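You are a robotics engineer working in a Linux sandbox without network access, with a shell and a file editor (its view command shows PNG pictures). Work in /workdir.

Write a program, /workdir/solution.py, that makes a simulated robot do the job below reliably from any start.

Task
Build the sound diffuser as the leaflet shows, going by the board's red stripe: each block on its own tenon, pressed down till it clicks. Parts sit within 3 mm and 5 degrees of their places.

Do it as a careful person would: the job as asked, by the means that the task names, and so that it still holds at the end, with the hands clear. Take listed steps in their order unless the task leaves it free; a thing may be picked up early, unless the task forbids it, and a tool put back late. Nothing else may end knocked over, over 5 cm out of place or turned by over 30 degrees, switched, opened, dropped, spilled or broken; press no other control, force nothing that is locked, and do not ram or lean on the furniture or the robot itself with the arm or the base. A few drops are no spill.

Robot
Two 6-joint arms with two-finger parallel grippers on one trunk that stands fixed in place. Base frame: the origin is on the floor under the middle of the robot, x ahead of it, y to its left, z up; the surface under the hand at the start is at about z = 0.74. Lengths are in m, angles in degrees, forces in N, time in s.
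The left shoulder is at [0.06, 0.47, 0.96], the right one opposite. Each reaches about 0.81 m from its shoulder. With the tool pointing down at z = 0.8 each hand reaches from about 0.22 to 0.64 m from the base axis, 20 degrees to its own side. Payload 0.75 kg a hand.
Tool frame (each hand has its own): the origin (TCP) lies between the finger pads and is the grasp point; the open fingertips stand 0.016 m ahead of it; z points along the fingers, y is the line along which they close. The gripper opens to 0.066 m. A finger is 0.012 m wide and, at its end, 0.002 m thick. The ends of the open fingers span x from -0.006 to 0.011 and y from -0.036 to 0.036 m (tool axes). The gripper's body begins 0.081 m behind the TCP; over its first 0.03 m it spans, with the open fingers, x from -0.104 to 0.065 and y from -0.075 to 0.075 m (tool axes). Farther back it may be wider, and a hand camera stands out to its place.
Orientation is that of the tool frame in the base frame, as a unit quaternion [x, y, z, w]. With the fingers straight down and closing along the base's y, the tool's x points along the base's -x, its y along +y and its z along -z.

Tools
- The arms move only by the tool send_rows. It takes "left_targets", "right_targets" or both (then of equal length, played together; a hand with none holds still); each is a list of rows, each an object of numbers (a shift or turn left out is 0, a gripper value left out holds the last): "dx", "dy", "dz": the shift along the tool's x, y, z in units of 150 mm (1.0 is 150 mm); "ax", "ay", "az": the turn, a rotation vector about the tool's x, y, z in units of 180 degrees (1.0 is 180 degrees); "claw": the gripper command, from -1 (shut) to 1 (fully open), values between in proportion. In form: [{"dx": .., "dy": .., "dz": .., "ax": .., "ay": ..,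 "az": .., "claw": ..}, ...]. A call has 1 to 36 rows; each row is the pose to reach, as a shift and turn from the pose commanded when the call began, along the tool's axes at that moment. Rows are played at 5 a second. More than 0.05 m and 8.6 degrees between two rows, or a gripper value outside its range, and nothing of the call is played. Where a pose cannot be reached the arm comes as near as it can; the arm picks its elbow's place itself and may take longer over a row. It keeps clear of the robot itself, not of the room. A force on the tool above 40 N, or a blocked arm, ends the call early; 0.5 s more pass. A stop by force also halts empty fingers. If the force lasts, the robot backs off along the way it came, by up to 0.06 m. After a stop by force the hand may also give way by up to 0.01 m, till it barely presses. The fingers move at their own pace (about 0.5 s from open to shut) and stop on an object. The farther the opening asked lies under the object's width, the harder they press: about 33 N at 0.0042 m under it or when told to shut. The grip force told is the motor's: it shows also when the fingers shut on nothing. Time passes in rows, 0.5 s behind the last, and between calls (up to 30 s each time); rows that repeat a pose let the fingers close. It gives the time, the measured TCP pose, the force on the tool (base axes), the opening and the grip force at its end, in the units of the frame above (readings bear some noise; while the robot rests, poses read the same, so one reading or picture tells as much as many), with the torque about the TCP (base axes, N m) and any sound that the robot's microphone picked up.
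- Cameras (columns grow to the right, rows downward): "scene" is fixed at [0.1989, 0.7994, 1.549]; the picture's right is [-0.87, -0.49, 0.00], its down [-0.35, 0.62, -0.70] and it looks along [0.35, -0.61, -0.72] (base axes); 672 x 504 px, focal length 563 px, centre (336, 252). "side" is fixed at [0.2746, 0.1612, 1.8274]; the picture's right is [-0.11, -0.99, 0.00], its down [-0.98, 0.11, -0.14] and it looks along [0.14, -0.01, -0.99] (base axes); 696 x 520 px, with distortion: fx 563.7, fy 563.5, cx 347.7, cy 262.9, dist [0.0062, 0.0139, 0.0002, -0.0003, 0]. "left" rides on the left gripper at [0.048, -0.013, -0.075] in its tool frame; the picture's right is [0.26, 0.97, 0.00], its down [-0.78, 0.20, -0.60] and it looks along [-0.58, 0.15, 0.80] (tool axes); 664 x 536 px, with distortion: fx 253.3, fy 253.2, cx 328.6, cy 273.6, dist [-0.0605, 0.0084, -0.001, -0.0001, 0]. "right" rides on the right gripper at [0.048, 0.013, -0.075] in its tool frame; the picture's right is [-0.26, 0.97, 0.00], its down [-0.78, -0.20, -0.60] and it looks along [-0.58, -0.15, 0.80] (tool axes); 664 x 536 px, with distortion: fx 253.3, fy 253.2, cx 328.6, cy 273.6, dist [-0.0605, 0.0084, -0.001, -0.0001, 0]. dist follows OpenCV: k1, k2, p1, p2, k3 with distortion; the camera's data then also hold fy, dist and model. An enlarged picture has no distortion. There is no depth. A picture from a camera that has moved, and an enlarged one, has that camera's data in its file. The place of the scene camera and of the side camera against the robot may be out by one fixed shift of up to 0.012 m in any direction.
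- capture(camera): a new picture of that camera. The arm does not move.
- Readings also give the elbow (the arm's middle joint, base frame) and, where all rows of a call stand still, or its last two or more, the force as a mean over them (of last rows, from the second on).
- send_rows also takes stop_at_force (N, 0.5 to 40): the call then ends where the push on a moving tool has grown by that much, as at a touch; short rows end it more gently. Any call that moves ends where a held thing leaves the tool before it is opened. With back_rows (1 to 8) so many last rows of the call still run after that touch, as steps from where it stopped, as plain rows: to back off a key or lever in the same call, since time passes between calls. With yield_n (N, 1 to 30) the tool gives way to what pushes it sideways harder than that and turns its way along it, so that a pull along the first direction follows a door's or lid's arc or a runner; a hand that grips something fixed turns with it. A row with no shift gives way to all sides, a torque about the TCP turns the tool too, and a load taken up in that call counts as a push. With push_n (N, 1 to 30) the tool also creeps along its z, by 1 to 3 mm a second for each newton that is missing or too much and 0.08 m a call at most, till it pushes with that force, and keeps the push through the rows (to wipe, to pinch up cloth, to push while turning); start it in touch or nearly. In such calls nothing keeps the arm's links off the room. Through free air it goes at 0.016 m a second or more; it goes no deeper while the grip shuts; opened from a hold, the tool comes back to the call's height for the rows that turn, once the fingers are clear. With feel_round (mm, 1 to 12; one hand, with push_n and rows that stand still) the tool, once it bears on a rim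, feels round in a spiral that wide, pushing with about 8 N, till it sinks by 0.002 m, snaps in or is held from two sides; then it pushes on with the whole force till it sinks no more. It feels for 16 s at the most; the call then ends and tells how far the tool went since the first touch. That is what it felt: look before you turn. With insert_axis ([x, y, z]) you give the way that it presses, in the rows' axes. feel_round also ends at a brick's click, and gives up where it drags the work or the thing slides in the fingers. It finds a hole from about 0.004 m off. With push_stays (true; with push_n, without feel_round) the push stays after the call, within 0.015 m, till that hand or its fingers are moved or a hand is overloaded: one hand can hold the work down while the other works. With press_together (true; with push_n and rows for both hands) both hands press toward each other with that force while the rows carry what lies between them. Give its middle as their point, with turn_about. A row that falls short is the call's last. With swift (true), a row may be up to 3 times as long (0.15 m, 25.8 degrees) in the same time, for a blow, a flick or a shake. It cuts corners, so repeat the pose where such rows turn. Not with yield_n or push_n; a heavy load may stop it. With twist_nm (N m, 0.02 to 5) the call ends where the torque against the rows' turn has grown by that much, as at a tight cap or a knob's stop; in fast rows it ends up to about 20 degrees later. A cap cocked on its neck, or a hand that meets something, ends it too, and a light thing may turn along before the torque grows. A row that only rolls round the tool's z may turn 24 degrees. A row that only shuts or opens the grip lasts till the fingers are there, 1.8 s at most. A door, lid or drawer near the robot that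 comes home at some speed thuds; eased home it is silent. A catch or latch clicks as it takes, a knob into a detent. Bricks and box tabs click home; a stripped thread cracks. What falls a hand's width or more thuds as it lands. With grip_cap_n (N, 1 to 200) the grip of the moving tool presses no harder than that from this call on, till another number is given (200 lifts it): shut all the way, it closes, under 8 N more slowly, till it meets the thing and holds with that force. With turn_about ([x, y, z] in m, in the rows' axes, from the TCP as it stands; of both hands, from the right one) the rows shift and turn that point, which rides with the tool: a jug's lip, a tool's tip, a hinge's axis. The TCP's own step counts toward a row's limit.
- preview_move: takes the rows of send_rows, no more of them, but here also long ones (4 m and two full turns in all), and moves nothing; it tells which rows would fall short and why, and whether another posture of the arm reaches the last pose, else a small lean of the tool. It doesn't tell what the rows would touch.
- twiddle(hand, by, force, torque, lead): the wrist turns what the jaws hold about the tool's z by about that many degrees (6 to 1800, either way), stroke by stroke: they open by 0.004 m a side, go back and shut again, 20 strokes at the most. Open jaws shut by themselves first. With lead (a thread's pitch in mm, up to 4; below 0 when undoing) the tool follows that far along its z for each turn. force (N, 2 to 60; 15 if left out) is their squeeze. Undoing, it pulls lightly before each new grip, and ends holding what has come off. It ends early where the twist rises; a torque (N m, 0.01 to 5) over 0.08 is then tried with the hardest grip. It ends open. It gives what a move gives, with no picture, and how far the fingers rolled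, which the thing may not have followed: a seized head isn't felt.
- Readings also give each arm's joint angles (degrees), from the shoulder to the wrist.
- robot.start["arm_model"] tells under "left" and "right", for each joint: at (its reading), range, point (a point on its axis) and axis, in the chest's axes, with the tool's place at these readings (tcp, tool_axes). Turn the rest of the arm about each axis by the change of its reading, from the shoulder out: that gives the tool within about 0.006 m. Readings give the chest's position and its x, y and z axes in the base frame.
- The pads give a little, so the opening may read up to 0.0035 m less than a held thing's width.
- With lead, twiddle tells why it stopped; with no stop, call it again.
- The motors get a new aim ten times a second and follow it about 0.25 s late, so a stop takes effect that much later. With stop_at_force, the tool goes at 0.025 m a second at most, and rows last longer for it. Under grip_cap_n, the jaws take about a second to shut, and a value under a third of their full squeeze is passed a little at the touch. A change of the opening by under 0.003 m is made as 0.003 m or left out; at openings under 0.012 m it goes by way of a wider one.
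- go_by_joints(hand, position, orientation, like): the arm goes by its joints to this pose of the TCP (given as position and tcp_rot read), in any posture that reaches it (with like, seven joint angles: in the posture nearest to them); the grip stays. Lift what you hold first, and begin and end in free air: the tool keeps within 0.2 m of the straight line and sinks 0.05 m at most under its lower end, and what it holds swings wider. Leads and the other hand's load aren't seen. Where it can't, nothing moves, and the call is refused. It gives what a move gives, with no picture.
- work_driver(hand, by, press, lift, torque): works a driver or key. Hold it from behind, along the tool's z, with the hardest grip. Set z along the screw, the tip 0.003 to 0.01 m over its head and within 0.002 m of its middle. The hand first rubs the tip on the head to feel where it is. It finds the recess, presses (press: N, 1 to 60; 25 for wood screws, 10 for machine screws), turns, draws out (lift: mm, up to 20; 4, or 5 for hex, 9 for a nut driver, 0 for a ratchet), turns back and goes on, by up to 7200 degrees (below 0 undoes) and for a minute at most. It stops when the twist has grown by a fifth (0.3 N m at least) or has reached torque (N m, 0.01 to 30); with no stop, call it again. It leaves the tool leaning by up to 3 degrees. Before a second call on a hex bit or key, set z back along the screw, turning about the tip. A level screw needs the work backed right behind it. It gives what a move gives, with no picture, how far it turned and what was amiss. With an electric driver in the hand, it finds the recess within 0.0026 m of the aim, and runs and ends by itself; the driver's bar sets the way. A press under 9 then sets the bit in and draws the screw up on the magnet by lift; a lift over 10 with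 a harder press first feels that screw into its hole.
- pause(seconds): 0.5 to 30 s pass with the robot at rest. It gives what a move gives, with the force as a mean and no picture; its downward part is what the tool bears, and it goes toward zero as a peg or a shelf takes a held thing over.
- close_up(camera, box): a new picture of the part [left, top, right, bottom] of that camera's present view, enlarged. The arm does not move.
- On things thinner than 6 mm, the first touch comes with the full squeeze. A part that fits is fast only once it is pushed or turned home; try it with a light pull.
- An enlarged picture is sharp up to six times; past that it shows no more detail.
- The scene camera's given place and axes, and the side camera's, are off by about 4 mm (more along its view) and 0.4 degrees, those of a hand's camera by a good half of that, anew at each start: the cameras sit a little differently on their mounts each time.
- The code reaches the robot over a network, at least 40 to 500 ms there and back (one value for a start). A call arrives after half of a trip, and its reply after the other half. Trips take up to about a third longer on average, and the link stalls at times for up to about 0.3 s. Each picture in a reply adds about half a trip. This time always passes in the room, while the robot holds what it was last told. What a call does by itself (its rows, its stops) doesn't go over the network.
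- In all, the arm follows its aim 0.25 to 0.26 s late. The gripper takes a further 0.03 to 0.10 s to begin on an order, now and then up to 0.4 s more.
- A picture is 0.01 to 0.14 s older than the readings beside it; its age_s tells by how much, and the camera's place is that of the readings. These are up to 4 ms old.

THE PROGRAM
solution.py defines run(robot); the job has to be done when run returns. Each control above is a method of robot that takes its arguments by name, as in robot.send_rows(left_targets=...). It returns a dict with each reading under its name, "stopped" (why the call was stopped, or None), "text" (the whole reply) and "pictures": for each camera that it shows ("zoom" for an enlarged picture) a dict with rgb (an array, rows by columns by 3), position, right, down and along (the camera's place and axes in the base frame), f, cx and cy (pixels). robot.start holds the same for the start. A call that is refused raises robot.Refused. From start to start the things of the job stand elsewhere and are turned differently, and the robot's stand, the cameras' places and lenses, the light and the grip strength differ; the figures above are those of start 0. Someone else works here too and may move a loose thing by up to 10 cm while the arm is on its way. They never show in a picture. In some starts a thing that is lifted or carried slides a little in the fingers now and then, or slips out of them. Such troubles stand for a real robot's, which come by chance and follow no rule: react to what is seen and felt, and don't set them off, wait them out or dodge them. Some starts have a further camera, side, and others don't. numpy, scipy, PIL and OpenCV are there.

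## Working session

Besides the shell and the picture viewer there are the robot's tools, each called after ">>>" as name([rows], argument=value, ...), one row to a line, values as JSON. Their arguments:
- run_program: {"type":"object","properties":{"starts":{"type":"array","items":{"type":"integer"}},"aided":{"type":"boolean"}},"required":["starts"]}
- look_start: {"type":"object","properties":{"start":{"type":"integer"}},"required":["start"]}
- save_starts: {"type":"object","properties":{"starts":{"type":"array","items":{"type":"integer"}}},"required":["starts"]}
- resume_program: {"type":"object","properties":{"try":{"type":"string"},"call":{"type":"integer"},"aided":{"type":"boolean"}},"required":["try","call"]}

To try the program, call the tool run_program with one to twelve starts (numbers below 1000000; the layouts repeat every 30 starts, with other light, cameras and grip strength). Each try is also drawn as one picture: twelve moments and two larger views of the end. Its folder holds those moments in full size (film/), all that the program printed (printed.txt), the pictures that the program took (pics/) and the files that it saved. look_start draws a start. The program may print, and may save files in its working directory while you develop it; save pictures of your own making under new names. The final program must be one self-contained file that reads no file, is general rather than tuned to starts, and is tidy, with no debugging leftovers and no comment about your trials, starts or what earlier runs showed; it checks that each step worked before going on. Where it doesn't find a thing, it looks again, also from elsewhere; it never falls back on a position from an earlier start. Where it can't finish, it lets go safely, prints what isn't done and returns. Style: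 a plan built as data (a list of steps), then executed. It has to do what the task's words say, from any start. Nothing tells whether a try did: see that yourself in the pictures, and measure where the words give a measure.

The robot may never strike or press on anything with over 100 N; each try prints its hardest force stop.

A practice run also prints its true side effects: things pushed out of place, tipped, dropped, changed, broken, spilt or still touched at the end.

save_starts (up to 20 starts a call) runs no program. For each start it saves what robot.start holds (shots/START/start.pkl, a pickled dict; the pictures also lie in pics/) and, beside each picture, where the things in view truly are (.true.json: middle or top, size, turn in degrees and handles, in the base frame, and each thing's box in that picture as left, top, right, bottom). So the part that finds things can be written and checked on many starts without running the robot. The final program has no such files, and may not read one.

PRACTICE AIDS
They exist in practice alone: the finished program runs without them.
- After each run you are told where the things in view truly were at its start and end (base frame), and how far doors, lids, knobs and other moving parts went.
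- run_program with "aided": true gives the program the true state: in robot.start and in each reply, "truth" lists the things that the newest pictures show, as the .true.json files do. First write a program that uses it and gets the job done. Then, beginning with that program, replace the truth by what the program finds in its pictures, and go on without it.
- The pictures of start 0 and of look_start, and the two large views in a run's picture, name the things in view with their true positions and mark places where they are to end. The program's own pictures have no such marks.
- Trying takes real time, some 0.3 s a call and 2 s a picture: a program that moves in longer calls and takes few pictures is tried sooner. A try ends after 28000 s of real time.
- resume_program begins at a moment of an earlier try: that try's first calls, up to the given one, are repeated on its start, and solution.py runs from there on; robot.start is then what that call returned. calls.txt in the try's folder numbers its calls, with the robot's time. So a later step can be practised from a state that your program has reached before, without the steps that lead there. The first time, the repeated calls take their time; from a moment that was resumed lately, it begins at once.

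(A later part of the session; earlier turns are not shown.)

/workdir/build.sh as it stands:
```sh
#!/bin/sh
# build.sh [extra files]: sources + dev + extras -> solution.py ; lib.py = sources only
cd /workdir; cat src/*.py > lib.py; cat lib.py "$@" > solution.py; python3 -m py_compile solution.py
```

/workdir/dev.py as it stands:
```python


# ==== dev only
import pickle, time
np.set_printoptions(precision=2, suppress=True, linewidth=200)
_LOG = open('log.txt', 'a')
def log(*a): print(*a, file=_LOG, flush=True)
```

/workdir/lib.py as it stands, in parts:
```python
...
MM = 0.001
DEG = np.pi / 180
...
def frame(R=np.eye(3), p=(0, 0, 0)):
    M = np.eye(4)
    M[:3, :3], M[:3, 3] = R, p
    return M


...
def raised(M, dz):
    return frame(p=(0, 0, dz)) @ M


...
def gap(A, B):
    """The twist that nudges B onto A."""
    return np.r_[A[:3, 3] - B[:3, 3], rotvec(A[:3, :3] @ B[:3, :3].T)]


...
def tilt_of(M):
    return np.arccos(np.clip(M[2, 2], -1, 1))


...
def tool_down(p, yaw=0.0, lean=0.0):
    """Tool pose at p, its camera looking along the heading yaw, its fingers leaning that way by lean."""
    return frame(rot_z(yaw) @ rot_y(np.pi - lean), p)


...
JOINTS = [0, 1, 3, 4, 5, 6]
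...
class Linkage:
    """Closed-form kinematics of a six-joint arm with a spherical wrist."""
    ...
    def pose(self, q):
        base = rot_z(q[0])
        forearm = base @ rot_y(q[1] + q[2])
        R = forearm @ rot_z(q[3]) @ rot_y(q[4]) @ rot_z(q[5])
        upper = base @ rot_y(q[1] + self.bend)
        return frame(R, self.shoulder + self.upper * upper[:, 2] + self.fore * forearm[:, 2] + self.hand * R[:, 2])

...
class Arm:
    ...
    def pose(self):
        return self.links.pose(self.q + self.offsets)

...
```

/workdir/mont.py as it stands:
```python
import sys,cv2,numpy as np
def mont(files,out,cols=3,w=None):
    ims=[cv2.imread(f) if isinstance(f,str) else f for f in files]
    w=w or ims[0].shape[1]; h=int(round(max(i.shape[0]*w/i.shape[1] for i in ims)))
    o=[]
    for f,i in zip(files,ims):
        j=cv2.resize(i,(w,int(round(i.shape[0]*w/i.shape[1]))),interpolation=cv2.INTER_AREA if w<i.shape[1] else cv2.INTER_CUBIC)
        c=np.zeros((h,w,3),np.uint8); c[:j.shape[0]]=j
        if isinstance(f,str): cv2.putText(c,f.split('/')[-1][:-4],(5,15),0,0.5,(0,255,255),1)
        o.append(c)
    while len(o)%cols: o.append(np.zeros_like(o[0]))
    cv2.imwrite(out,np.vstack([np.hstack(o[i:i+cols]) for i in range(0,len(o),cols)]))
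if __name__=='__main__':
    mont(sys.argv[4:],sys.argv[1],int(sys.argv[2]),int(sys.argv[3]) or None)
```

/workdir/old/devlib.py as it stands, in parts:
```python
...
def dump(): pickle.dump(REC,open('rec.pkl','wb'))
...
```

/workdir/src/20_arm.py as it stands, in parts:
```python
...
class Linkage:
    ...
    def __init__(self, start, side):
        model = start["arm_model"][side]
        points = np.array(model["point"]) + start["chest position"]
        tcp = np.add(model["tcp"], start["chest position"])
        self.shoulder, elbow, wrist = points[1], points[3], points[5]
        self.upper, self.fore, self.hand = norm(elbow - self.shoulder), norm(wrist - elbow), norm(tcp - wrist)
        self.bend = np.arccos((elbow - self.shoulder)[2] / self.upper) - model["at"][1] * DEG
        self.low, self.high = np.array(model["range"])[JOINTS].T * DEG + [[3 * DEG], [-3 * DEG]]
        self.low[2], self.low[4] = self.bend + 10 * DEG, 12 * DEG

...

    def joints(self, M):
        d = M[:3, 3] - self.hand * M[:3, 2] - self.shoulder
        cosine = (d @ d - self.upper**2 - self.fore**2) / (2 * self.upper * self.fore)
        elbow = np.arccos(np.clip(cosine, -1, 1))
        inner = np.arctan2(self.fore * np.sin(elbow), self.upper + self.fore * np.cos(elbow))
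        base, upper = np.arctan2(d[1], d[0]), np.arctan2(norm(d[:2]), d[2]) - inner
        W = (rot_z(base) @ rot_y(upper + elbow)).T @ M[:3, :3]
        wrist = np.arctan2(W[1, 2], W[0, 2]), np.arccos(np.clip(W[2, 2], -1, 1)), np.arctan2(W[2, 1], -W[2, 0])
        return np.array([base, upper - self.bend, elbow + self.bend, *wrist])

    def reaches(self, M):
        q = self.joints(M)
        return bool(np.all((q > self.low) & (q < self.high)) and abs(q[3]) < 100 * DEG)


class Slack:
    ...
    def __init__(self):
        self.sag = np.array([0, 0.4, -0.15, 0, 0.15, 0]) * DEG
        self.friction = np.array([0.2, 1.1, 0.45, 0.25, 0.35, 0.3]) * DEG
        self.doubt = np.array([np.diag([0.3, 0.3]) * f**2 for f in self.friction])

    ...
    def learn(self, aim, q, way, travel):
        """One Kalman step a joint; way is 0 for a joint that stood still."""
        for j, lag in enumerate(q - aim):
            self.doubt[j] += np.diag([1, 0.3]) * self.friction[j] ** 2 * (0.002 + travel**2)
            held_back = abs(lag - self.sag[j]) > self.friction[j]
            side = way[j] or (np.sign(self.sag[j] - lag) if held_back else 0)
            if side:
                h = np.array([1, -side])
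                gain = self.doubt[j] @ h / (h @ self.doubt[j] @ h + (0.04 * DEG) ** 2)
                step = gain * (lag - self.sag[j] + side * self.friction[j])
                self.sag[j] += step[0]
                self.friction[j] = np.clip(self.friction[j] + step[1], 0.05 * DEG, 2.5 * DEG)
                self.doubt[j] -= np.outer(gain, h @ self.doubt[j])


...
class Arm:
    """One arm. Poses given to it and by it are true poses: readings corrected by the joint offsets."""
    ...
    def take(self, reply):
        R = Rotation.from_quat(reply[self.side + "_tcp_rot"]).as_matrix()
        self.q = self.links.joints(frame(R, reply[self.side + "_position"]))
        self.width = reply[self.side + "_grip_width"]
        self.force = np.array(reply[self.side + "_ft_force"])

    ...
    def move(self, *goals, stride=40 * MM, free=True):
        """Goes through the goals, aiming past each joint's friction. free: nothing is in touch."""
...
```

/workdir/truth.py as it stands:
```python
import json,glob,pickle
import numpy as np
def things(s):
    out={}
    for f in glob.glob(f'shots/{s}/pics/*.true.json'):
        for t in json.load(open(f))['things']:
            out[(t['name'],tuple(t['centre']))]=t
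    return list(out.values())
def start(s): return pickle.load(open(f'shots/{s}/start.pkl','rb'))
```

>>> run_program(starts=[1])

```text
start 1: the program ran to its end; ended at 55 s after 62 calls; force stops 0; side effects: none; picture: runs/013_start1/film.png
truly, at the start (base frame, m): diffuser board middle [0.502, 0.136, 0.756], turned 179.0 degrees; low block middle [0.46, 0.48, 0.756], turned -89.0 degrees; low block middle [0.47, -0.073, 0.756], turned -90.0 degrees; low block middle [0.461, 0.405, 0.756], turned -89.0 degrees; low block middle [0.337, -0.173, 0.752], turned 173.0 degrees; low block middle [0.462, 0.334, 0.756], turned -89.0 degrees; short block middle [0.381, -0.257, 0.757], turned -92.0 degrees; short block middle [0.527, 0.479, 0.768], turned -89.0 degrees; short block middle [0.537, -0.075, 0.768], turned -90.0 degrees; short block middle [0.528, 0.408, 0.768], turned -89.0 degrees; medium block middle [0.537, -0.144, 0.78], turned -90.0 degrees; medium block middle [0.529, 0.336, 0.78], turned -89.0 degrees; medium block middle [0.537, -0.217, 0.78], turned -90.0 degrees; medium block middle [0.594, 0.479, 0.78], turned -89.0 degrees; medium block middle [0.604, -0.075, 0.78], turned -90.0 degrees; tall block middle [0.595, 0.409, 0.792], turned -89.0 degrees
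truly, at the end (base frame, m): diffuser board middle [0.502, 0.136, 0.756], turned 179.0 degrees; low block middle [0.46, 0.48, 0.756], turned -89.0 degrees; low block middle [0.47, -0.073, 0.756], turned -90.0 degrees; low block middle [0.461, 0.405, 0.756], turned -89.0 degrees; low block middle [0.337, -0.173, 0.752], turned 173.0 degrees; low block middle [0.462, 0.334, 0.756], turned -89.0 degrees; short block middle [0.381, -0.257, 0.757], turned -92.0 degrees; short block middle [0.527, 0.479, 0.768], turned -89.0 degrees; short block middle [0.537, -0.075, 0.768], turned -90.0 degrees; short block middle [0.528, 0.408, 0.768], turned -89.0 degrees; medium block middle [0.537, -0.144, 0.78], turned -90.0 degrees; medium block middle [0.529, 0.336, 0.78], turned -89.0 degrees; medium block middle [0.537, -0.217, 0.78], turned -90.0 degrees; medium block middle [0.594, 0.479, 0.78], turned -89.0 degrees; medium block middle [0.604, -0.075, 0.78], turned -90.0 degrees; tall block middle [0.595, 0.409, 0.792], turned -89.0 degrees
```

```bash
cd /workdir && cat > /tmp/a.py <<'EOF'
import sys; sys.path.insert(0,'/workdir')
from lib import *; import pickle,truth
np.set_printoptions(precision=2, suppress=True, linewidth=200)
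rec=pickle.load(open('runs/013_start1/rec.pkl','rb')); K=Linkage(truth.start(1),'left')
S=np.array([-1,1,1,-1,1,-1]); res=[]
for x in rec:
    j=np.array(x['j'])[JOINTS]*S*DEG; M=frame(Rotation.from_quat(x['r']).as_matrix(),x['p']); e=gap(M,K.pose(j)); res.append(np.r_[e[:3]/MM,e[3:]/DEG])
res=np.array(res); print(res.mean(0),res.std(0))
im=np.full((600,1500,3),255,np.uint8)
for j in range(6):
    a=np.array([x['a'][j] for x in rec])/DEG; q=np.array([x['j'][JOINTS[j]]*S[j] for x in rec]); a0=a[47]; sc=120/abs(a-a0).max()
    P=np.c_[(a-a0)*sc*1.8+250+500*(j%3),150+300*(j//3)-(q-q.mean())*sc].astype(np.int32)
    cv2.polylines(im,[P[:48]],False,(255,0,0)); [cv2.circle(im,tuple(map(int,p)),2,(0,0,0),-1) for p in P[:48]]; cv2.polylines(im,[P[47:]],False,(0,0,255)); [cv2.circle(im,tuple(map(int,p)),3,(0,0,255),-1) for p in P[48:]]
    cv2.putText(im,'j%d +-%.2f'%(j,abs(a-a0).max()),(500*(j%3)+10,300*(j//3)+20),0,.6,(0,0,0))
    print(j,(q-a)[:48:2],(q-a)[48:])
cv2.imwrite('view/m.png',im)
EOF
python3 /tmp/a.py
```

```text
[ 0.01 -0.03  0.12  0.02 -0.04  0.04] [0.22 0.24 0.27 0.05 0.06 0.06]
0 [ 0.2   0.18  0.06  0.14  0.12  0.1   0.2   0.32  0.34  0.36  0.18  0.2   0.22  0.34  0.26  0.28  0.2   0.32  0.22  0.1  -0.02  0.06 -0.06 -0.08] [ 0.04  0.18  0.04  0.32  0.4   0.02  0.4   0.08  0.16 -0.02  0.36  0.34  0.26]
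1 [ 0.73  0.33 -0.07 -0.47 -0.77 -0.67 -0.57 -0.17  0.23  0.63  1.03  1.23  1.33  1.33  1.13  1.43  1.23  1.03  1.03  0.53  0.13 -0.27 -0.67 -0.97] [-0.87  1.53 -0.67  0.93  1.33 -0.37  1.23 -1.07  0.63 -0.77  0.93  0.93 -0.67]
2 [-0.2 -0.1  0.1 -0.  -0.2 -0.3 -0.1  0.1  0.3  0.3  0.3  0.4  0.3  0.3  0.3  0.1  0.2  0.2  0.1 -0.1 -0.  -0.1 -0.1 -0. ] [-0.3  0.2 -0.5  0.4  0.5 -0.   0.6 -0.   0.5 -0.1  0.7  0.8  0.1]
3 [-0.53 -0.65 -0.67 -0.69 -0.61 -0.73 -0.43 -0.31 -0.49 -0.57 -0.45 -0.33 -0.21 -0.29 -0.37 -0.25 -0.23 -0.21 -0.21 -0.43 -0.35 -0.47 -0.59 -0.41] [-0.69 -0.15 -0.69 -0.31 -0.43 -0.71 -0.53 -0.85 -0.27 -0.55 -0.27 -0.09 -0.67]
4 [ 0.16  0.02 -0.22  0.04  0.1  -0.04 -0.14 -0.1   0.04  0.08  0.02 -0.14  0.2   0.04 -0.02  0.12  0.06 -0.   -0.   -0.04 -0.18 -0.12  0.04 -0.  ] [ 0.14 -0.08  0.14 -0.4  -0.04  0.1  -0.14  0.02 -0.02  0.12 -0.22 -0.36 -0.02]
5 [0.33 0.21 0.09 0.17 0.35 0.33 0.33 0.35 0.47 0.49 0.21 0.33 0.45 0.57 0.29 0.41 0.43 0.15 0.05 0.03 0.31 0.39 0.27 0.15] [ 0.07  0.31  0.07  0.25  0.63  0.15  0.53  0.11  0.19 -0.09  0.39  0.57  0.49]
```

View /workdir/view/m.png

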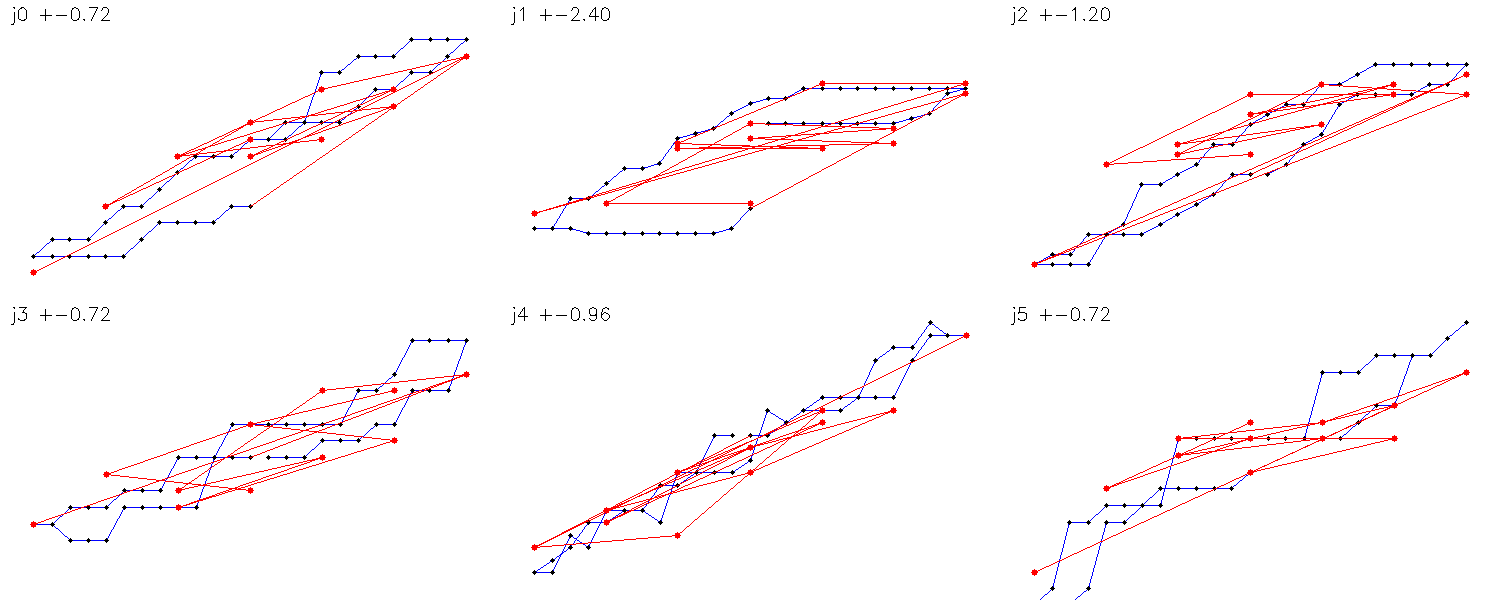

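```bash
cd /workdir && python3 - <<'EOF'
s=open('src/20_arm.py').read()
s=s.replace('''        self.low, self.high =''','''        mirror = np.sign(model["axis"][0][2])
        self.signs = np.array([mirror, 1, 1, mirror, 1, mirror])
        self.low, self.high =''')
s=s.replace('''    def joints(self, M):''','''    def jacobian(self, q):
        here = self.pose(q)
        return np.array([gap(self.pose(q + 1e-5 * unit), here) for unit in np.eye(6)]).T / 1e-5

    def joints(self, M):''')
s=s.replace('''        R = Rotation.from_quat(reply[self.side + "_tcp_rot"]).as_matrix()
        self.q = self.links.joints(frame(R, reply[self.side + "_position"]))
''','''        """Keeps a reply's readings; the told pose sharpens the coarsely rounded joint angles."""
        told = frame(Rotation.from_quat(reply[self.side + "_tcp_rot"]).as_matrix(), reply[self.side + "_position"])
        q = np.array(reply[self.side + "_joint angles"])[JOINTS] * self.links.signs * DEG
        weight = 0.035 * DEG / np.repeat([0.12 * MM, 0.055 * DEG], 3)
        J = self.links.jacobian(q) * weight[:, None]
        self.q = q + np.linalg.solve(J.T @ J + np.eye(6), J.T @ (gap(told, self.links.pose(q)) * weight))
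''')
s=s.replace("(0.04 * DEG) ** 2","(0.12 * DEG) ** 2").replace("np.diag([1, 0.3]) * self.friction[j] ** 2 * (0.002 + travel**2)","np.diag([1, 0.2]) * (0.5 * DEG) ** 2 * (0.002 + travel**2)")
s=s.replace("self.friction = np.array([0.2, 1.1, 0.45, 0.25, 0.35, 0.3]) * DEG","self.friction = np.array([0.16, 1.05, 0.42, 0.17, 0.2, 0.22]) * DEG").replace("np.diag([0.3, 0.3]) * f**2 for f","np.diag([(0.3 * DEG) ** 2, (0.25 * f) ** 2]) for f")
s=s.replace("self.doubt[j] += np.diag([1, 0.2]) * (0.5 * DEG) ** 2 * (0.002 + travel**2)","self.doubt[j] += np.diag([0.5 * DEG, 0.2 * self.friction[j]]) ** 2 * (0.002 + travel**2)")
s+='''
    def outlook(self, point, distance, yaw, least_lean=0.0):
        """A pose from which the hand camera sees the point clear of the fingers, or None."""
        ray = np.array([-np.sin(12 * DEG), 0, np.cos(12 * DEG)])
        for lean in np.arange(least_lean, 61 * DEG, 5 * DEG):
            M = tool_down(point, yaw, lean) @ frame(p=-distance * ray - self.mount[:3, 3])
            if self.links.reaches(M):
                return M
        return None
'''
open('src/20_arm.py','w').write(s)
EOF
cat > exp.py <<'EOF'
def run(robot):
    A={s:Arm(robot,s) for s in('left','right')}; rec=[]; tr=robot.start['truth']; seen={}
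    def note(t):
        for x in t: seen[(x['name'],tuple(x['centre']))]=x
    note(tr)
    B=np.array([t for t in tr if 'board' in t['name']][0]['centre'])
    def look(a,tag,p,d,yaw,lean=0):
        M=a.outlook(p,d,yaw*DEG,lean*DEG)
        if M is None: log('no',a.side,tag); return
        if M[2,3]<0.89: M=raised(M,0.89-M[2,3])
        if not a.links.reaches(M): log('no2',a.side,tag); return
        a.move(M); r=robot.capture(camera=a.side); note(r['truth'])
        rec.append(dict(tag=tag,side=a.side,pic=r['pictures'][a.side],q=a.q,w=a.width)); log(a.side,tag,M[:3,3],(np.pi-tilt_of(M))/DEG,a.q/DEG,gap(a.pose,M)[:3]/MM,a.force)
    L,R=A['left'],A['right']
    R.move(tool_down([0.33,-0.38,1.05],0.2))
    look(L,'strip',[0.31,0.3,0.74],0.33,0); look(L,'board',B,0.28,-20,10)
    look(L,'board',B,0.24,50); look(L,'board',B,0.24,-100); look(L,'board',B,0.2,-35,25)
    look(L,'leaf',[B[0]*0+0.72,B[1]-0.05,0.8],0.33,-10,35)
    look(L,'tray',[0.5,B[1]+0.25,0.78],0.3,0,5); look(L,'tray',[0.61,B[1]+0.25,0.8],0.25,0,10)
    L.move(tool_down([0.33,0.5,1.05],0))
    r=robot.capture(camera='scene'); note(r['truth']); rec.append(dict(tag='scene',side='scene',pic=r['pictures']['scene']))
    look(R,'strip',[0.33,-0.15,0.74],0.33,0); look(R,'tray',[0.52,B[1]-0.27,0.78],0.3,10,5)
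    look(R,'board',B,0.36,55,20); look(R,'board',B,0.36,20,20); look(R,'board',B,0.36,95,20)
    look(R,'tray',[0.57,B[1]-0.25,0.8],0.22,40,10)
    t=[t for t in seen.values() if 'short' in t['name'] and t['centre'][2]<0.765]
    if t:
        c=np.array(t[0]['centre']); look(R,'lying',c,0.2,t[0]['yaw'],20); look(R,'lying',c,0.2,t[0]['yaw']+90,20)
    pickle.dump(dict(rec=rec,truth=list(seen.values()),start={k:v for k,v in robot.start.items()}),open('rec.pkl','wb'))
EOF
./build.sh dev.py exp.py
```

```text
(no output)
```

>>> run_program(starts=[32,33,37,44], aided=true)

```text
start 32: the program ran to its end; ended at 38 s after 33 calls; force stops 0; side effects: none; picture: runs/014_start32/film.png
truly, at the start (base frame, m): diffuser board middle [0.568, 0.128, 0.756], turned 92.0 degrees; low block middle [0.456, 0.494, 0.756], turned -94.0 degrees; low block middle [0.47, -0.073, 0.756], turned -90.0 degrees; low block middle [0.451, 0.42, 0.756], turned -94.0 degrees; low block middle [0.342, -0.135, 0.752], turned -29.0 degrees; low block middle [0.445, 0.349, 0.756], turned -94.0 degrees; short block middle [0.397, -0.24, 0.757], turned 71.0 degrees; short block middle [0.523, 0.488, 0.768], turned -94.0 degrees; short block middle [0.537, -0.075, 0.768], turned -90.0 degrees; short block middle [0.518, 0.417, 0.768], turned -94.0 degrees; medium block middle [0.537, -0.144, 0.78], turned -90.0 degrees; medium block middle [0.512, 0.345, 0.78], turned -94.0 degrees; medium block middle [0.537, -0.217, 0.78], turned -90.0 degrees; medium block middle [0.59, 0.482, 0.78], turned -94.0 degrees; medium block middle [0.604, -0.075, 0.78], turned -90.0 degrees; tall block middle [0.585, 0.412, 0.792], turned -94.0 degrees
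truly, at the end (base frame, m): diffuser board middle [0.568, 0.128, 0.756], turned 92.0 degrees; low block middle [0.456, 0.494, 0.756], turned -94.0 degrees; low block middle [0.47, -0.073, 0.756], turned -90.0 degrees; low block middle [0.451, 0.42, 0.756], turned -94.0 degrees; low block middle [0.342, -0.135, 0.752], turned -29.0 degrees; low block middle [0.445, 0.349, 0.756], turned -94.0 degrees; short block middle [0.397, -0.24, 0.757], turned 71.0 degrees; short block middle [0.523, 0.488, 0.768], turned -94.0 degrees; short block middle [0.537, -0.075, 0.768], turned -90.0 degrees; short block middle [0.518, 0.417, 0.768], turned -94.0 degrees; medium block middle [0.537, -0.144, 0.78], turned -90.0 degrees; medium block middle [0.512, 0.345, 0.78], turned -94.0 degrees; medium block middle [0.537, -0.217, 0.78], turned -90.0 degrees; medium block middle [0.59, 0.482, 0.78], turned -94.0 degrees; medium block middle [0.604, -0.075, 0.78], turned -90.0 degrees; tall block middle [0.585, 0.412, 0.792], turned -94.0 degrees

start 33: the program ran to its end; ended at 42 s after 29 calls; force stops 0; side effects: none; picture: runs/014_start33/film.png
truly, at the start (base frame, m): diffuser board middle [0.562, 0.235, 0.756], turned 106.0 degrees; low block middle [0.451, 0.585, 0.756], turned -91.0 degrees; low block middle [0.457, 0.017, 0.756], turned -90.0 degrees; low block middle [0.449, 0.51, 0.756], turned -91.0 degrees; low block middle [0.383, -0.113, 0.752], turned 154.0 degrees; low block middle [0.448, 0.439, 0.756], turned -91.0 degrees; short block middle [0.458, -0.128, 0.768], turned -90.0 degrees; short block middle [0.518, 0.582, 0.768], turned -91.0 degrees; short block middle [0.524, 0.015, 0.768], turned -90.0 degrees; short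 block middle [0.516, 0.511, 0.768], turned -91.0 degrees; medium block middle [0.524, -0.054, 0.78], turned -90.0 degrees; medium block middle [0.515, 0.439, 0.78], turned -91.0 degrees; medium block middle [0.525, -0.127, 0.78], turned -90.0 degrees; medium block middle [0.585, 0.58, 0.78], turned -91.0 degrees; medium block middle [0.591, 0.015, 0.78], turned -90.0 degrees; tall block middle [0.583, 0.51, 0.792], turned -91.0 degrees
truly, at the end (base frame, m): diffuser board middle [0.562, 0.235, 0.756], turned 106.0 degrees; low block middle [0.451, 0.585, 0.756], turned -91.0 degrees; low block middle [0.457, 0.017, 0.756], turned -90.0 degrees; low block middle [0.449, 0.51, 0.756], turned -91.0 degrees; low block middle [0.383, -0.113, 0.752], turned 154.0 degrees; low block middle [0.448, 0.439, 0.756], turned -91.0 degrees; short block middle [0.458, -0.128, 0.768], turned -90.0 degrees; short block middle [0.518, 0.582, 0.768], turned -91.0 degrees; short block middle [0.524, 0.015, 0.768], turned -90.0 degrees; short block middle [0.516, 0.511, 0.768], turned -91.0 degrees; medium block middle [0.524, -0.054, 0.78], turned -90.0 degrees; medium block middle [0.515, 0.439, 0.78], turned -91.0 degrees; medium block middle [0.525, -0.127, 0.78], turned -90.0 degrees; medium block middle [0.585, 0.58, 0.78], turned -91.0 degrees; medium block middle [0.591, 0.015, 0.78], turned -90.0 degrees; tall block middle [0.583, 0.51, 0.792], turned -91.0 degrees

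start 37: the program ran to its end; ended at 39 s after 29 calls; force stops 0; side effects: none; picture: runs/014_start37/film.png
truly, at the start (base frame, m): diffuser board middle [0.561, 0.319, 0.756], turned -84.0 degrees; low block middle [0.447, 0.687, 0.756], turned -93.0 degrees; low block middle [0.47, 0.127, 0.756], turned -90.0 degrees; low block middle [0.444, 0.612, 0.756], turned -93.0 degrees; low block middle [0.388, 0.028, 0.752], turned 143.0 degrees; low block middle [0.44, 0.541, 0.756], turned -93.0 degrees; short block middle [0.329, 0.043, 0.757], turned -93.0 degrees; short block middle [0.514, 0.682, 0.768], turned -93.0 degrees; short block middle [0.537, 0.125, 0.768], turned -90.0 degrees; short block middle [0.511, 0.611, 0.768], turned -93.0 degrees; medium block middle [0.537, 0.056, 0.78], turned -90.0 degrees; medium block middle [0.507, 0.539, 0.78], turned -93.0 degrees; medium block middle [0.537, -0.017, 0.78], turned -90.0 degrees; medium block middle [0.581, 0.678, 0.78], turned -93.0 degrees; medium block middle [0.604, 0.125, 0.78], turned -90.0 degrees; tall block middle [0.578, 0.608, 0.792], turned -93.0 degrees
truly, at the end (base frame, m): diffuser board middle [0.561, 0.319, 0.756], turned -84.0 degrees; low block middle [0.447, 0.687, 0.756], turned -93.0 degrees; low block middle [0.47, 0.127, 0.756], turned -90.0 degrees; low block middle [0.444, 0.612, 0.756], turned -93.0 degrees; low block middle [0.388, 0.028, 0.752], turned 143.0 degrees; low block middle [0.44, 0.541, 0.756], turned -93.0 degrees; short block middle [0.329, 0.043, 0.757], turned -93.0 degrees; short block middle [0.514, 0.682, 0.768], turned -93.0 degrees; short block middle [0.537, 0.125, 0.768], turned -90.0 degrees; short block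 middle [0.511, 0.611, 0.768], turned -93.0 degrees; medium block middle [0.537, 0.056, 0.78], turned -90.0 degrees; medium block middle [0.507, 0.539, 0.78], turned -93.0 degrees; medium block middle [0.537, -0.017, 0.78], turned -90.0 degrees; medium block middle [0.581, 0.678, 0.78], turned -93.0 degrees; medium block middle [0.604, 0.125, 0.78], turned -90.0 degrees; tall block middle [0.578, 0.608, 0.792], turned -93.0 degrees

start 44: the program ran to its end; ended at 38 s after 31 calls; force stops 0; side effects: none; picture: runs/014_start44/film.png
truly, at the start (base frame, m): diffuser board middle [0.541, 0.231, 0.756], turned -95.0 degrees; low block middle [0.463, 0.585, 0.756], turned -95.0 degrees; low block middle [0.47, 0.027, 0.756], turned -90.0 degrees; low block middle [0.457, 0.51, 0.756], turned -95.0 degrees; low block middle [0.338, -0.081, 0.752], turned 5.0 degrees; low block middle [0.451, 0.439, 0.756], turned -95.0 degrees; short block middle [0.453, -0.116, 0.761], turned 87.0 degrees; short block middle [0.53, 0.578, 0.768], turned -95.0 degrees; short block middle [0.537, 0.025, 0.768], turned -90.0 degrees; short block middle [0.524, 0.507, 0.768], turned -95.0 degrees; medium block middle [0.537, -0.044, 0.78], turned -90.0 degrees; medium block middle [0.518, 0.435, 0.78], turned -95.0 degrees; medium block middle [0.537, -0.117, 0.78], turned -90.0 degrees; medium block middle [0.596, 0.572, 0.78], turned -95.0 degrees; medium block middle [0.604, 0.025, 0.78], turned -90.0 degrees; tall block middle [0.591, 0.502, 0.792], turned -95.0 degrees
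truly, at the end (base frame, m): diffuser board middle [0.541, 0.231, 0.756], turned -95.0 degrees; low block middle [0.463, 0.585, 0.756], turned -95.0 degrees; low block middle [0.47, 0.027, 0.756], turned -90.0 degrees; low block middle [0.457, 0.51, 0.756], turned -95.0 degrees; low block middle [0.338, -0.081, 0.752], turned 5.0 degrees; low block middle [0.451, 0.439, 0.756], turned -95.0 degrees; short block middle [0.453, -0.116, 0.761], turned 87.0 degrees; short block middle [0.53, 0.578, 0.768], turned -95.0 degrees; short block middle [0.537, 0.025, 0.768], turned -90.0 degrees; short block middle [0.524, 0.507, 0.768], turned -95.0 degrees; medium block middle [0.537, -0.044, 0.78], turned -90.0 degrees; medium block middle [0.518, 0.435, 0.78], turned -95.0 degrees; medium block middle [0.537, -0.117, 0.78], turned -90.0 degrees; medium block middle [0.596, 0.572, 0.78], turned -95.0 degrees; medium block middle [0.604, 0.025, 0.78], turned -90.0 degrees; tall block middle [0.591, 0.502, 0.792], turned -95.0 degrees
```

```bash
cd /workdir; ls runs; cat runs/014*/log.txt; grep -h "^no" runs/01[4-7]*/log.txt; stat -c '%w %y %n' runs/01[4-7]*/log.txt; du -sh runs; df -h . | tail -1
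```

```text
003_start0
004_start0
005_start0
006_start0
007_start0
008_start0
009_start0
010_start0
011_start0
012_start1
013_start1
014_start32
014_start33
014_start37
014_start44
left strip [0.29 0.31 0.99] 0.0 [-34.51 -14.03 118.49  -0.32  74.73 -34.41] [-0.26 -1.04  2.74] [10.4 -7.1  3.5]
left board [0.53 0.16 0.95] 10.000000000000014 [-34.69  38.72  53.93   2.38  78.79 -14.82] [-1.99  0.91 -4.74] [-18.   12.8  -4.6]
no left board
left board [0.59 0.18 0.91] 20.000000000000004 [-22.08  58.18  27.17 -19.55  90.15  76.26] [ 0.88  0.76 -1.36] [-31.1  12.2  -3.3]
left board [0.54 0.16 0.89] 24.999999999999996 [-32.28  31.81  81.48  -1.83  42.28   4.58] [-0.75 -0.68 -6.88] [ 19.4 -11.9  -3.1]
left leaf [0.57 0.12 0.99] 35.00000000000001 [-40.16  32.69  61.5   20.08  56.19 -37.43] [-1.57  1.69  3.61] [-17.5  15.8  -5.7]
left tray [0.47 0.39 1.  ] 4.999999999999995 [-11.49   8.19  91.81   1.01  74.61 -11.6 ] [1.98 0.02 0.89] [18.3 -3.8  2.4]
left tray [0.58 0.39 0.97] 10.000000000000014 [-9.13 27.4  69.92  1.49 73.62 -9.51] [-2.09  2.   -3.  ] [-20.3   3.4  -5.4]
right strip [ 0.31 -0.16  0.99] 0.0 [50.43  7.97 94.32 -0.27 78.3  50.63] [ 0.97 -5.26 -2.7 ] [-7.  -9.1 -2.3]
right tray [ 0.49 -0.16  1.  ] 4.999999999999995 [36.66 33.21 53.92 -1.83 89.   26.64] [-2.49  0.68 -2.31] [-16.2 -12.2  -5.7]
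right board [0.5 0.  1. ] 24.999999999999996 [46.14 53.44 19.6   3.63 82.27 -8.59] [1.39 0.7  1.35] [-13.8 -14.4  -4.7]
right board [0.42 0.06 0.98] 30.000000000000018 [ 61.9   49.4   34.   -20.37  74.81  42.43] [ -0.92   0.63 -11.71] [13.4 24.   2.9]
right board [ 0.6  -0.1   0.91] 49.99999999999999 [ 21.43  63.12  26.11  48.43  77.47 -77.67] [ 0.75 -0.82  4.19] [-22.1  -9.4  -0.3]
right tray [ 0.56 -0.15  0.94] 10.000000000000014 [32.21 48.51 38.11  2.2  84.11 -8.57] [-1.44  0.65 -3.76] [27.  16.8  3.2]
right lying [ 0.4  -0.28  0.89] 20.000000000000004 [ 22.1    5.46 119.07  22.31  43.19 -64.29] [-2.54  0.12  6.24] [10.4  4.  -1.6]
right lying [ 0.43 -0.24  0.89] 20.000000000000004 [  25.43   31.57   80.11   13.44   83.11 -138.37] [ 0.67 -1.62 -4.45] [-14.4  -6.1  -0.5]
left strip [0.29 0.31 0.99] 0.0 [-34.11 -14.2  118.62  -0.09  74.9  -34.2 ] [0.18 1.67 2.9 ] [ 9.5 -7.4  3.7]
left board [0.52 0.26 0.95] 10.000000000000014 [-24.71  25.02  77.37   0.4   68.05  -4.91] [-2.91 -3.17 -5.01] [-16.4   7.4  -4.4]
left board [0.55 0.24 0.92] 0.0 [-24.84  41.91  53.49  -0.09  84.88 -74.61] [ 1.16  0.34 -0.57] [-24.5  11.2  -5. ]
left board [0.57 0.23 0.92] 0.0 [-24.44  49.49  39.32   0.17  91.23  75.28] [ 1.21  1.03 -0.02] [-23.6  10.8  -4.4]
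left board [0.53 0.27 0.89] 24.999999999999996 [-20.32  22.2   97.58 -10.5   37.28  21.9 ] [-3.38  1.42 -5.79] [16.2 -5.  -2.9]
left leaf [0.57 0.23 0.99] 35.00000000000001 [-29.93  20.48  83.02  16.01  44.4  -28.2 ] [-0.66 -1.15 -5.01] [-2.8  3.3 -7.7]
left tray [0.47 0.5  1.  ] 4.999999999999995 [ 4.42  6.8  93.95 -0.62 73.98  4.38] [ 0.4   1.66 -0.62] [ 1.2  0.1 -7.9]
left tray [0.58 0.5  0.97] 10.000000000000014 [ 3.15 25.48 72.01 -0.61 72.52  3.19] [-2.   -1.47  2.9 ] [-20.1  -0.4  -5.6]
right strip [ 0.31 -0.16  0.99] 0.0 [51.53  8.03 93.53 -0.61 78.39 51.3 ] [-1.72 -0.21  1.1 ] [ -7.8 -10.4  -2.9]
right tray [ 0.47 -0.06  0.99] 10.000000000000014 [47.51 49.31 25.88 -6.01 97.37 36.31] [-2.08  0.86 -2.53] [-15.1 -17.1  -5.7]
right board [0.47 0.08 0.97] 35.00000000000001 [53.05 52.01 31.97  1.2  61.05 -1.97] [ 1.57  0.6  -1.95] [-11.3 -14.9  -0.7]
right board [0.35 0.15 0.91] 49.99999999999999 [ 75.29  57.17  39.07 -46.4   59.89  70.23] [ 0.82  0.36 -2.65] [0.3 3.3 4.3]
no right board
right tray [ 0.54 -0.05  0.93] 20.000000000000004 [40.85 50.54 36.2  -0.59 72.77  1.42] [2.24 0.14 2.18] [-20.9 -19.9  -4. ]
left strip [0.29 0.31 0.99] 0.0 [-34.29 -14.   118.76   0.42  74.51 -34.5 ] [1.53 2.14 1.4 ] [10.7 -6.8  3.3]
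left board [0.52 0.35 0.95] 10.000000000000014 [-14.8   19.65  85.49  -1.2   65.47   5.78] [-0.48 -2.18 -3.03] [-16.7   4.6  -3.4]
left board [0.55 0.33 0.92] 0.0 [-16.31  33.62  68.14  -0.02  78.52 -66.39] [-1.94  1.9  -0.01] [-21.5   6.3  -3.6]
left board [0.57 0.32 0.92] 0.0 [-16.48  39.93  57.14   0.19  83.01  83.38] [ 0.42 -0.57 -0.71] [-24.5   7.5  -3.6]
left board [0.53 0.36 0.89] 24.999999999999996 [ -9.3   18.58 102.97 -17.79  37.18  37.81] [ 0.26  0.1  -2.8 ] [18.2 -3.  -2.8]
left leaf [0.57 0.31 0.99] 35.00000000000001 [-19.99  13.61  92.4    8.8   40.09 -15.11] [-1.41 -1.16 -0.54] [-1.7  0.3 -8.8]
left tray [0.47 0.58 1.  ] 4.999999999999995 [16.14  8.84 91.34 -2.1  74.5  16.88] [-1.85 -1.79 -0.94] [-15.   -4.2  -4.8]
left tray [0.58 0.58 0.97] 10.000000000000014 [13.33 28.72 67.32 -2.4  74.58 13.38] [-1.13  2.24 -0.41] [-18.4  -4.   -5.3]
right strip [ 0.31 -0.16  0.99] 0.0 [51.71  7.78 94.38 -0.59 77.8  51.7 ] [-3.68  0.22 -1.97] [ -8.1 -10.9  -4. ]
right tray [0.42 0.02 0.97] 24.999999999999996 [ 60.11  43.42  44.18 -19.42  77.36  52.11] [-2.33  0.62 -4.43] [-13.1 -23.4  -7.1]
right board [0.45 0.13 0.93] 45.0 [58.   54.31 37.97 -3.27 42.76  4.23] [-0.3   1.01  0.65] [-16.4 -27.7  -1.9]
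no right board
no right board
right tray [0.53 0.01 0.92] 29.99999999999999 [47.24 53.37 37.48 -4.17 60.08  8.25] [  0.7    1.   -10.13] [-16.4 -16.9  -5.5]
no right lying
right lying [0.29 0.03 0.89] 20.000000000000004 [ 72.1   40.2   64.07 -20.6   71.57  80.51] [-0.71 -1.54 -0.69] [ 5.1 16.5 -3. ]
left strip [0.29 0.31 0.99] 0.0 [-35.   -14.37 118.51   0.01  75.07 -34.69] [-2.35 -1.23  4.39] [ 9.4 -8.   4.3]
left board [0.5  0.26 0.95] 10.000000000000014 [-25.5   21.92  82.61   0.9   66.29  -6.08] [-0.06  3.75 -6.61] [-14.7   7.   -3.6]
left board [0.53 0.24 0.92] 0.0 [-26.33  37.14  61.9   -0.1   80.69 -76.1 ] [ 0.98 -0.85  0.37] [-21.2  11.4  -3.7]
left board [0.55 0.23 0.92] 0.0 [-25.88  43.68  50.28   0.25  86.09  73.86] [ 0.97  0.03 -0.6 ] [-19.4   9.6  -3.2]
left board [0.51 0.27 0.89] 24.999999999999996 [-21.87  19.72 101.43  -9.91  35.92  20.09] [-1.12  0.46 -5.38] [16.3 -6.7 -1.8]
left leaf [0.57 0.22 0.99] 35.00000000000001 [-30.34  19.88  82.58  15.99  44.58 -28.52] [-1.77 -0.86  3.64] [-14.8  10.5  -4.5]
left tray [0.47 0.49 1.  ] 4.999999999999995 [ 3.45  7.06 94.17 -0.5  73.71  3.69] [ 0.84 -0.59 -3.54] [-4.5  0.  -7.4]
left tray [0.58 0.49 0.97] 10.000000000000014 [ 2.98 24.97 72.07 -0.59 72.4   2.58] [-1.97  1.42  7.31] [-19.9   0.1  -5.3]
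right strip [ 0.31 -0.16  0.99] 0.0 [50.81  8.14 93.43 -0.5  78.57 50.69] [ 1.76 -1.72  0.74] [ -8.2 -10.4  -4.2]
right tray [ 0.47 -0.06  0.99] 10.000000000000014 [46.9  47.77 28.99 -5.72 95.61 36.23] [ 0.4   1.61 -3.48] [-17.8 -18.9  -7.3]
right board [0.45 0.07 0.97] 35.00000000000001 [54.69 44.8  45.19  0.02 55.49 -0.57] [-2.67 -0.55 -1.13] [3.9 6.  5.1]
right board [0.34 0.14 0.93] 45.0 [ 75.15  57.4   32.21 -38.93  66.11  62.79] [-1.5   0.2  -0.81] [ -7.4 -29.5  -2.4]
no right board
right tray [ 0.54 -0.06  0.93] 20.000000000000004 [40.42 50.32 36.99 -0.4  72.65  0.6 ] [ 2.56  1.05 -0.39] [-24.6 -20.6  -5. ]
right lying [ 0.46 -0.15  0.89] 20.000000000000004 [ 32.    28.92  85.46  20.    56.08 -64.52] [-4.09 -0.59 -7.86] [16.8 11.  -2.1]
no right lying
no left board
no right board
no right board
no right board
no right lying
no right board
no right lying
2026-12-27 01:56:48.334779968 +0000 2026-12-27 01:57:21.798781380 +0000 runs/014_start32/log.txt
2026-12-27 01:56:48.710779984 +0000 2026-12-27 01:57:21.650781373 +0000 runs/014_start33/log.txt
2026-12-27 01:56:48.330779968 +0000 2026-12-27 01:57:21.098781350 +0000 runs/014_start37/log.txt
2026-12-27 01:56:48.822779989 +0000 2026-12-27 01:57:21.458781365 +0000 runs/014_start44/log.txt
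359M	runs
/dev/vda        252G  2.1G   80G   3% /
```

```bash
cd /workdir
python3 - <<'EOF'
from truth import *
for s in range(40):
    print(s,[(t['name'][:3],t['centre'],t['yaw'],t['tilt']) for t in things(s) if t['tilt']>0 or ('block' in t['name'] and t['foot_top_z'][0]<0.743)]) if s in(0,1,3,5,6,9,12,18,20,27,30,33,36,39) else 0
print([s for s in range(40) if not any(t['tilt']>45 for t in things(s))], {t['tilt'] for s in range(40) for t in things(s)})
import cv2
from mont import mont
d=pickle.load(open('runs/014_start32/rec.pkl','rb')); mont([r['pic']['rgb'][...,::-1].copy() for r in d['rec']],'view/m.png',4,480)
EOF
```

```text
0 [('low', [0.353, -0.107, 0.752], -79.0, 0), ('sho', [0.455, -0.182, 0.761], 48.0, 90)]
1 [('low', [0.337, -0.173, 0.752], 173.0, 0), ('sho', [0.381, -0.257, 0.757], -92.0, 90)]
3 [('low', [0.383, -0.113, 0.752], 154.0, 0)]
5 [('low', [0.336, -0.211, 0.752], 63.0, 0), ('sho', [0.264, -0.22, 0.757], -103.0, 90)]
6 [('sho', [0.304, -0.068, 0.757], -98.0, 90)]
9 [('sho', [0.282, -0.039, 0.757], -38.0, 90)]
12 [('sho', [0.324, -0.176, 0.757], -147.0, 90)]
18 [('sho', [0.312, -0.064, 0.757], 140.0, 90)]
20 [('low', [0.37, -0.041, 0.752], -126.0, 0), ('sho', [0.334, -0.156, 0.757], -88.0, 90)]
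27 [('low', [0.353, -0.071, 0.752], 179.0, 0), ('sho', [0.258, -0.062, 0.757], -174.0, 90)]
30 [('low', [0.353, -0.107, 0.752], -79.0, 0), ('sho', [0.455, -0.182, 0.761], 48.0, 90)]
33 [('low', [0.383, -0.113, 0.752], 154.0, 0)]
36 [('sho', [0.304, -0.068, 0.757], -98.0, 90)]
39 [('sho', [0.282, -0.039, 0.757], -38.0, 90)]
[3, 16, 29, 33] {0, 90}
```

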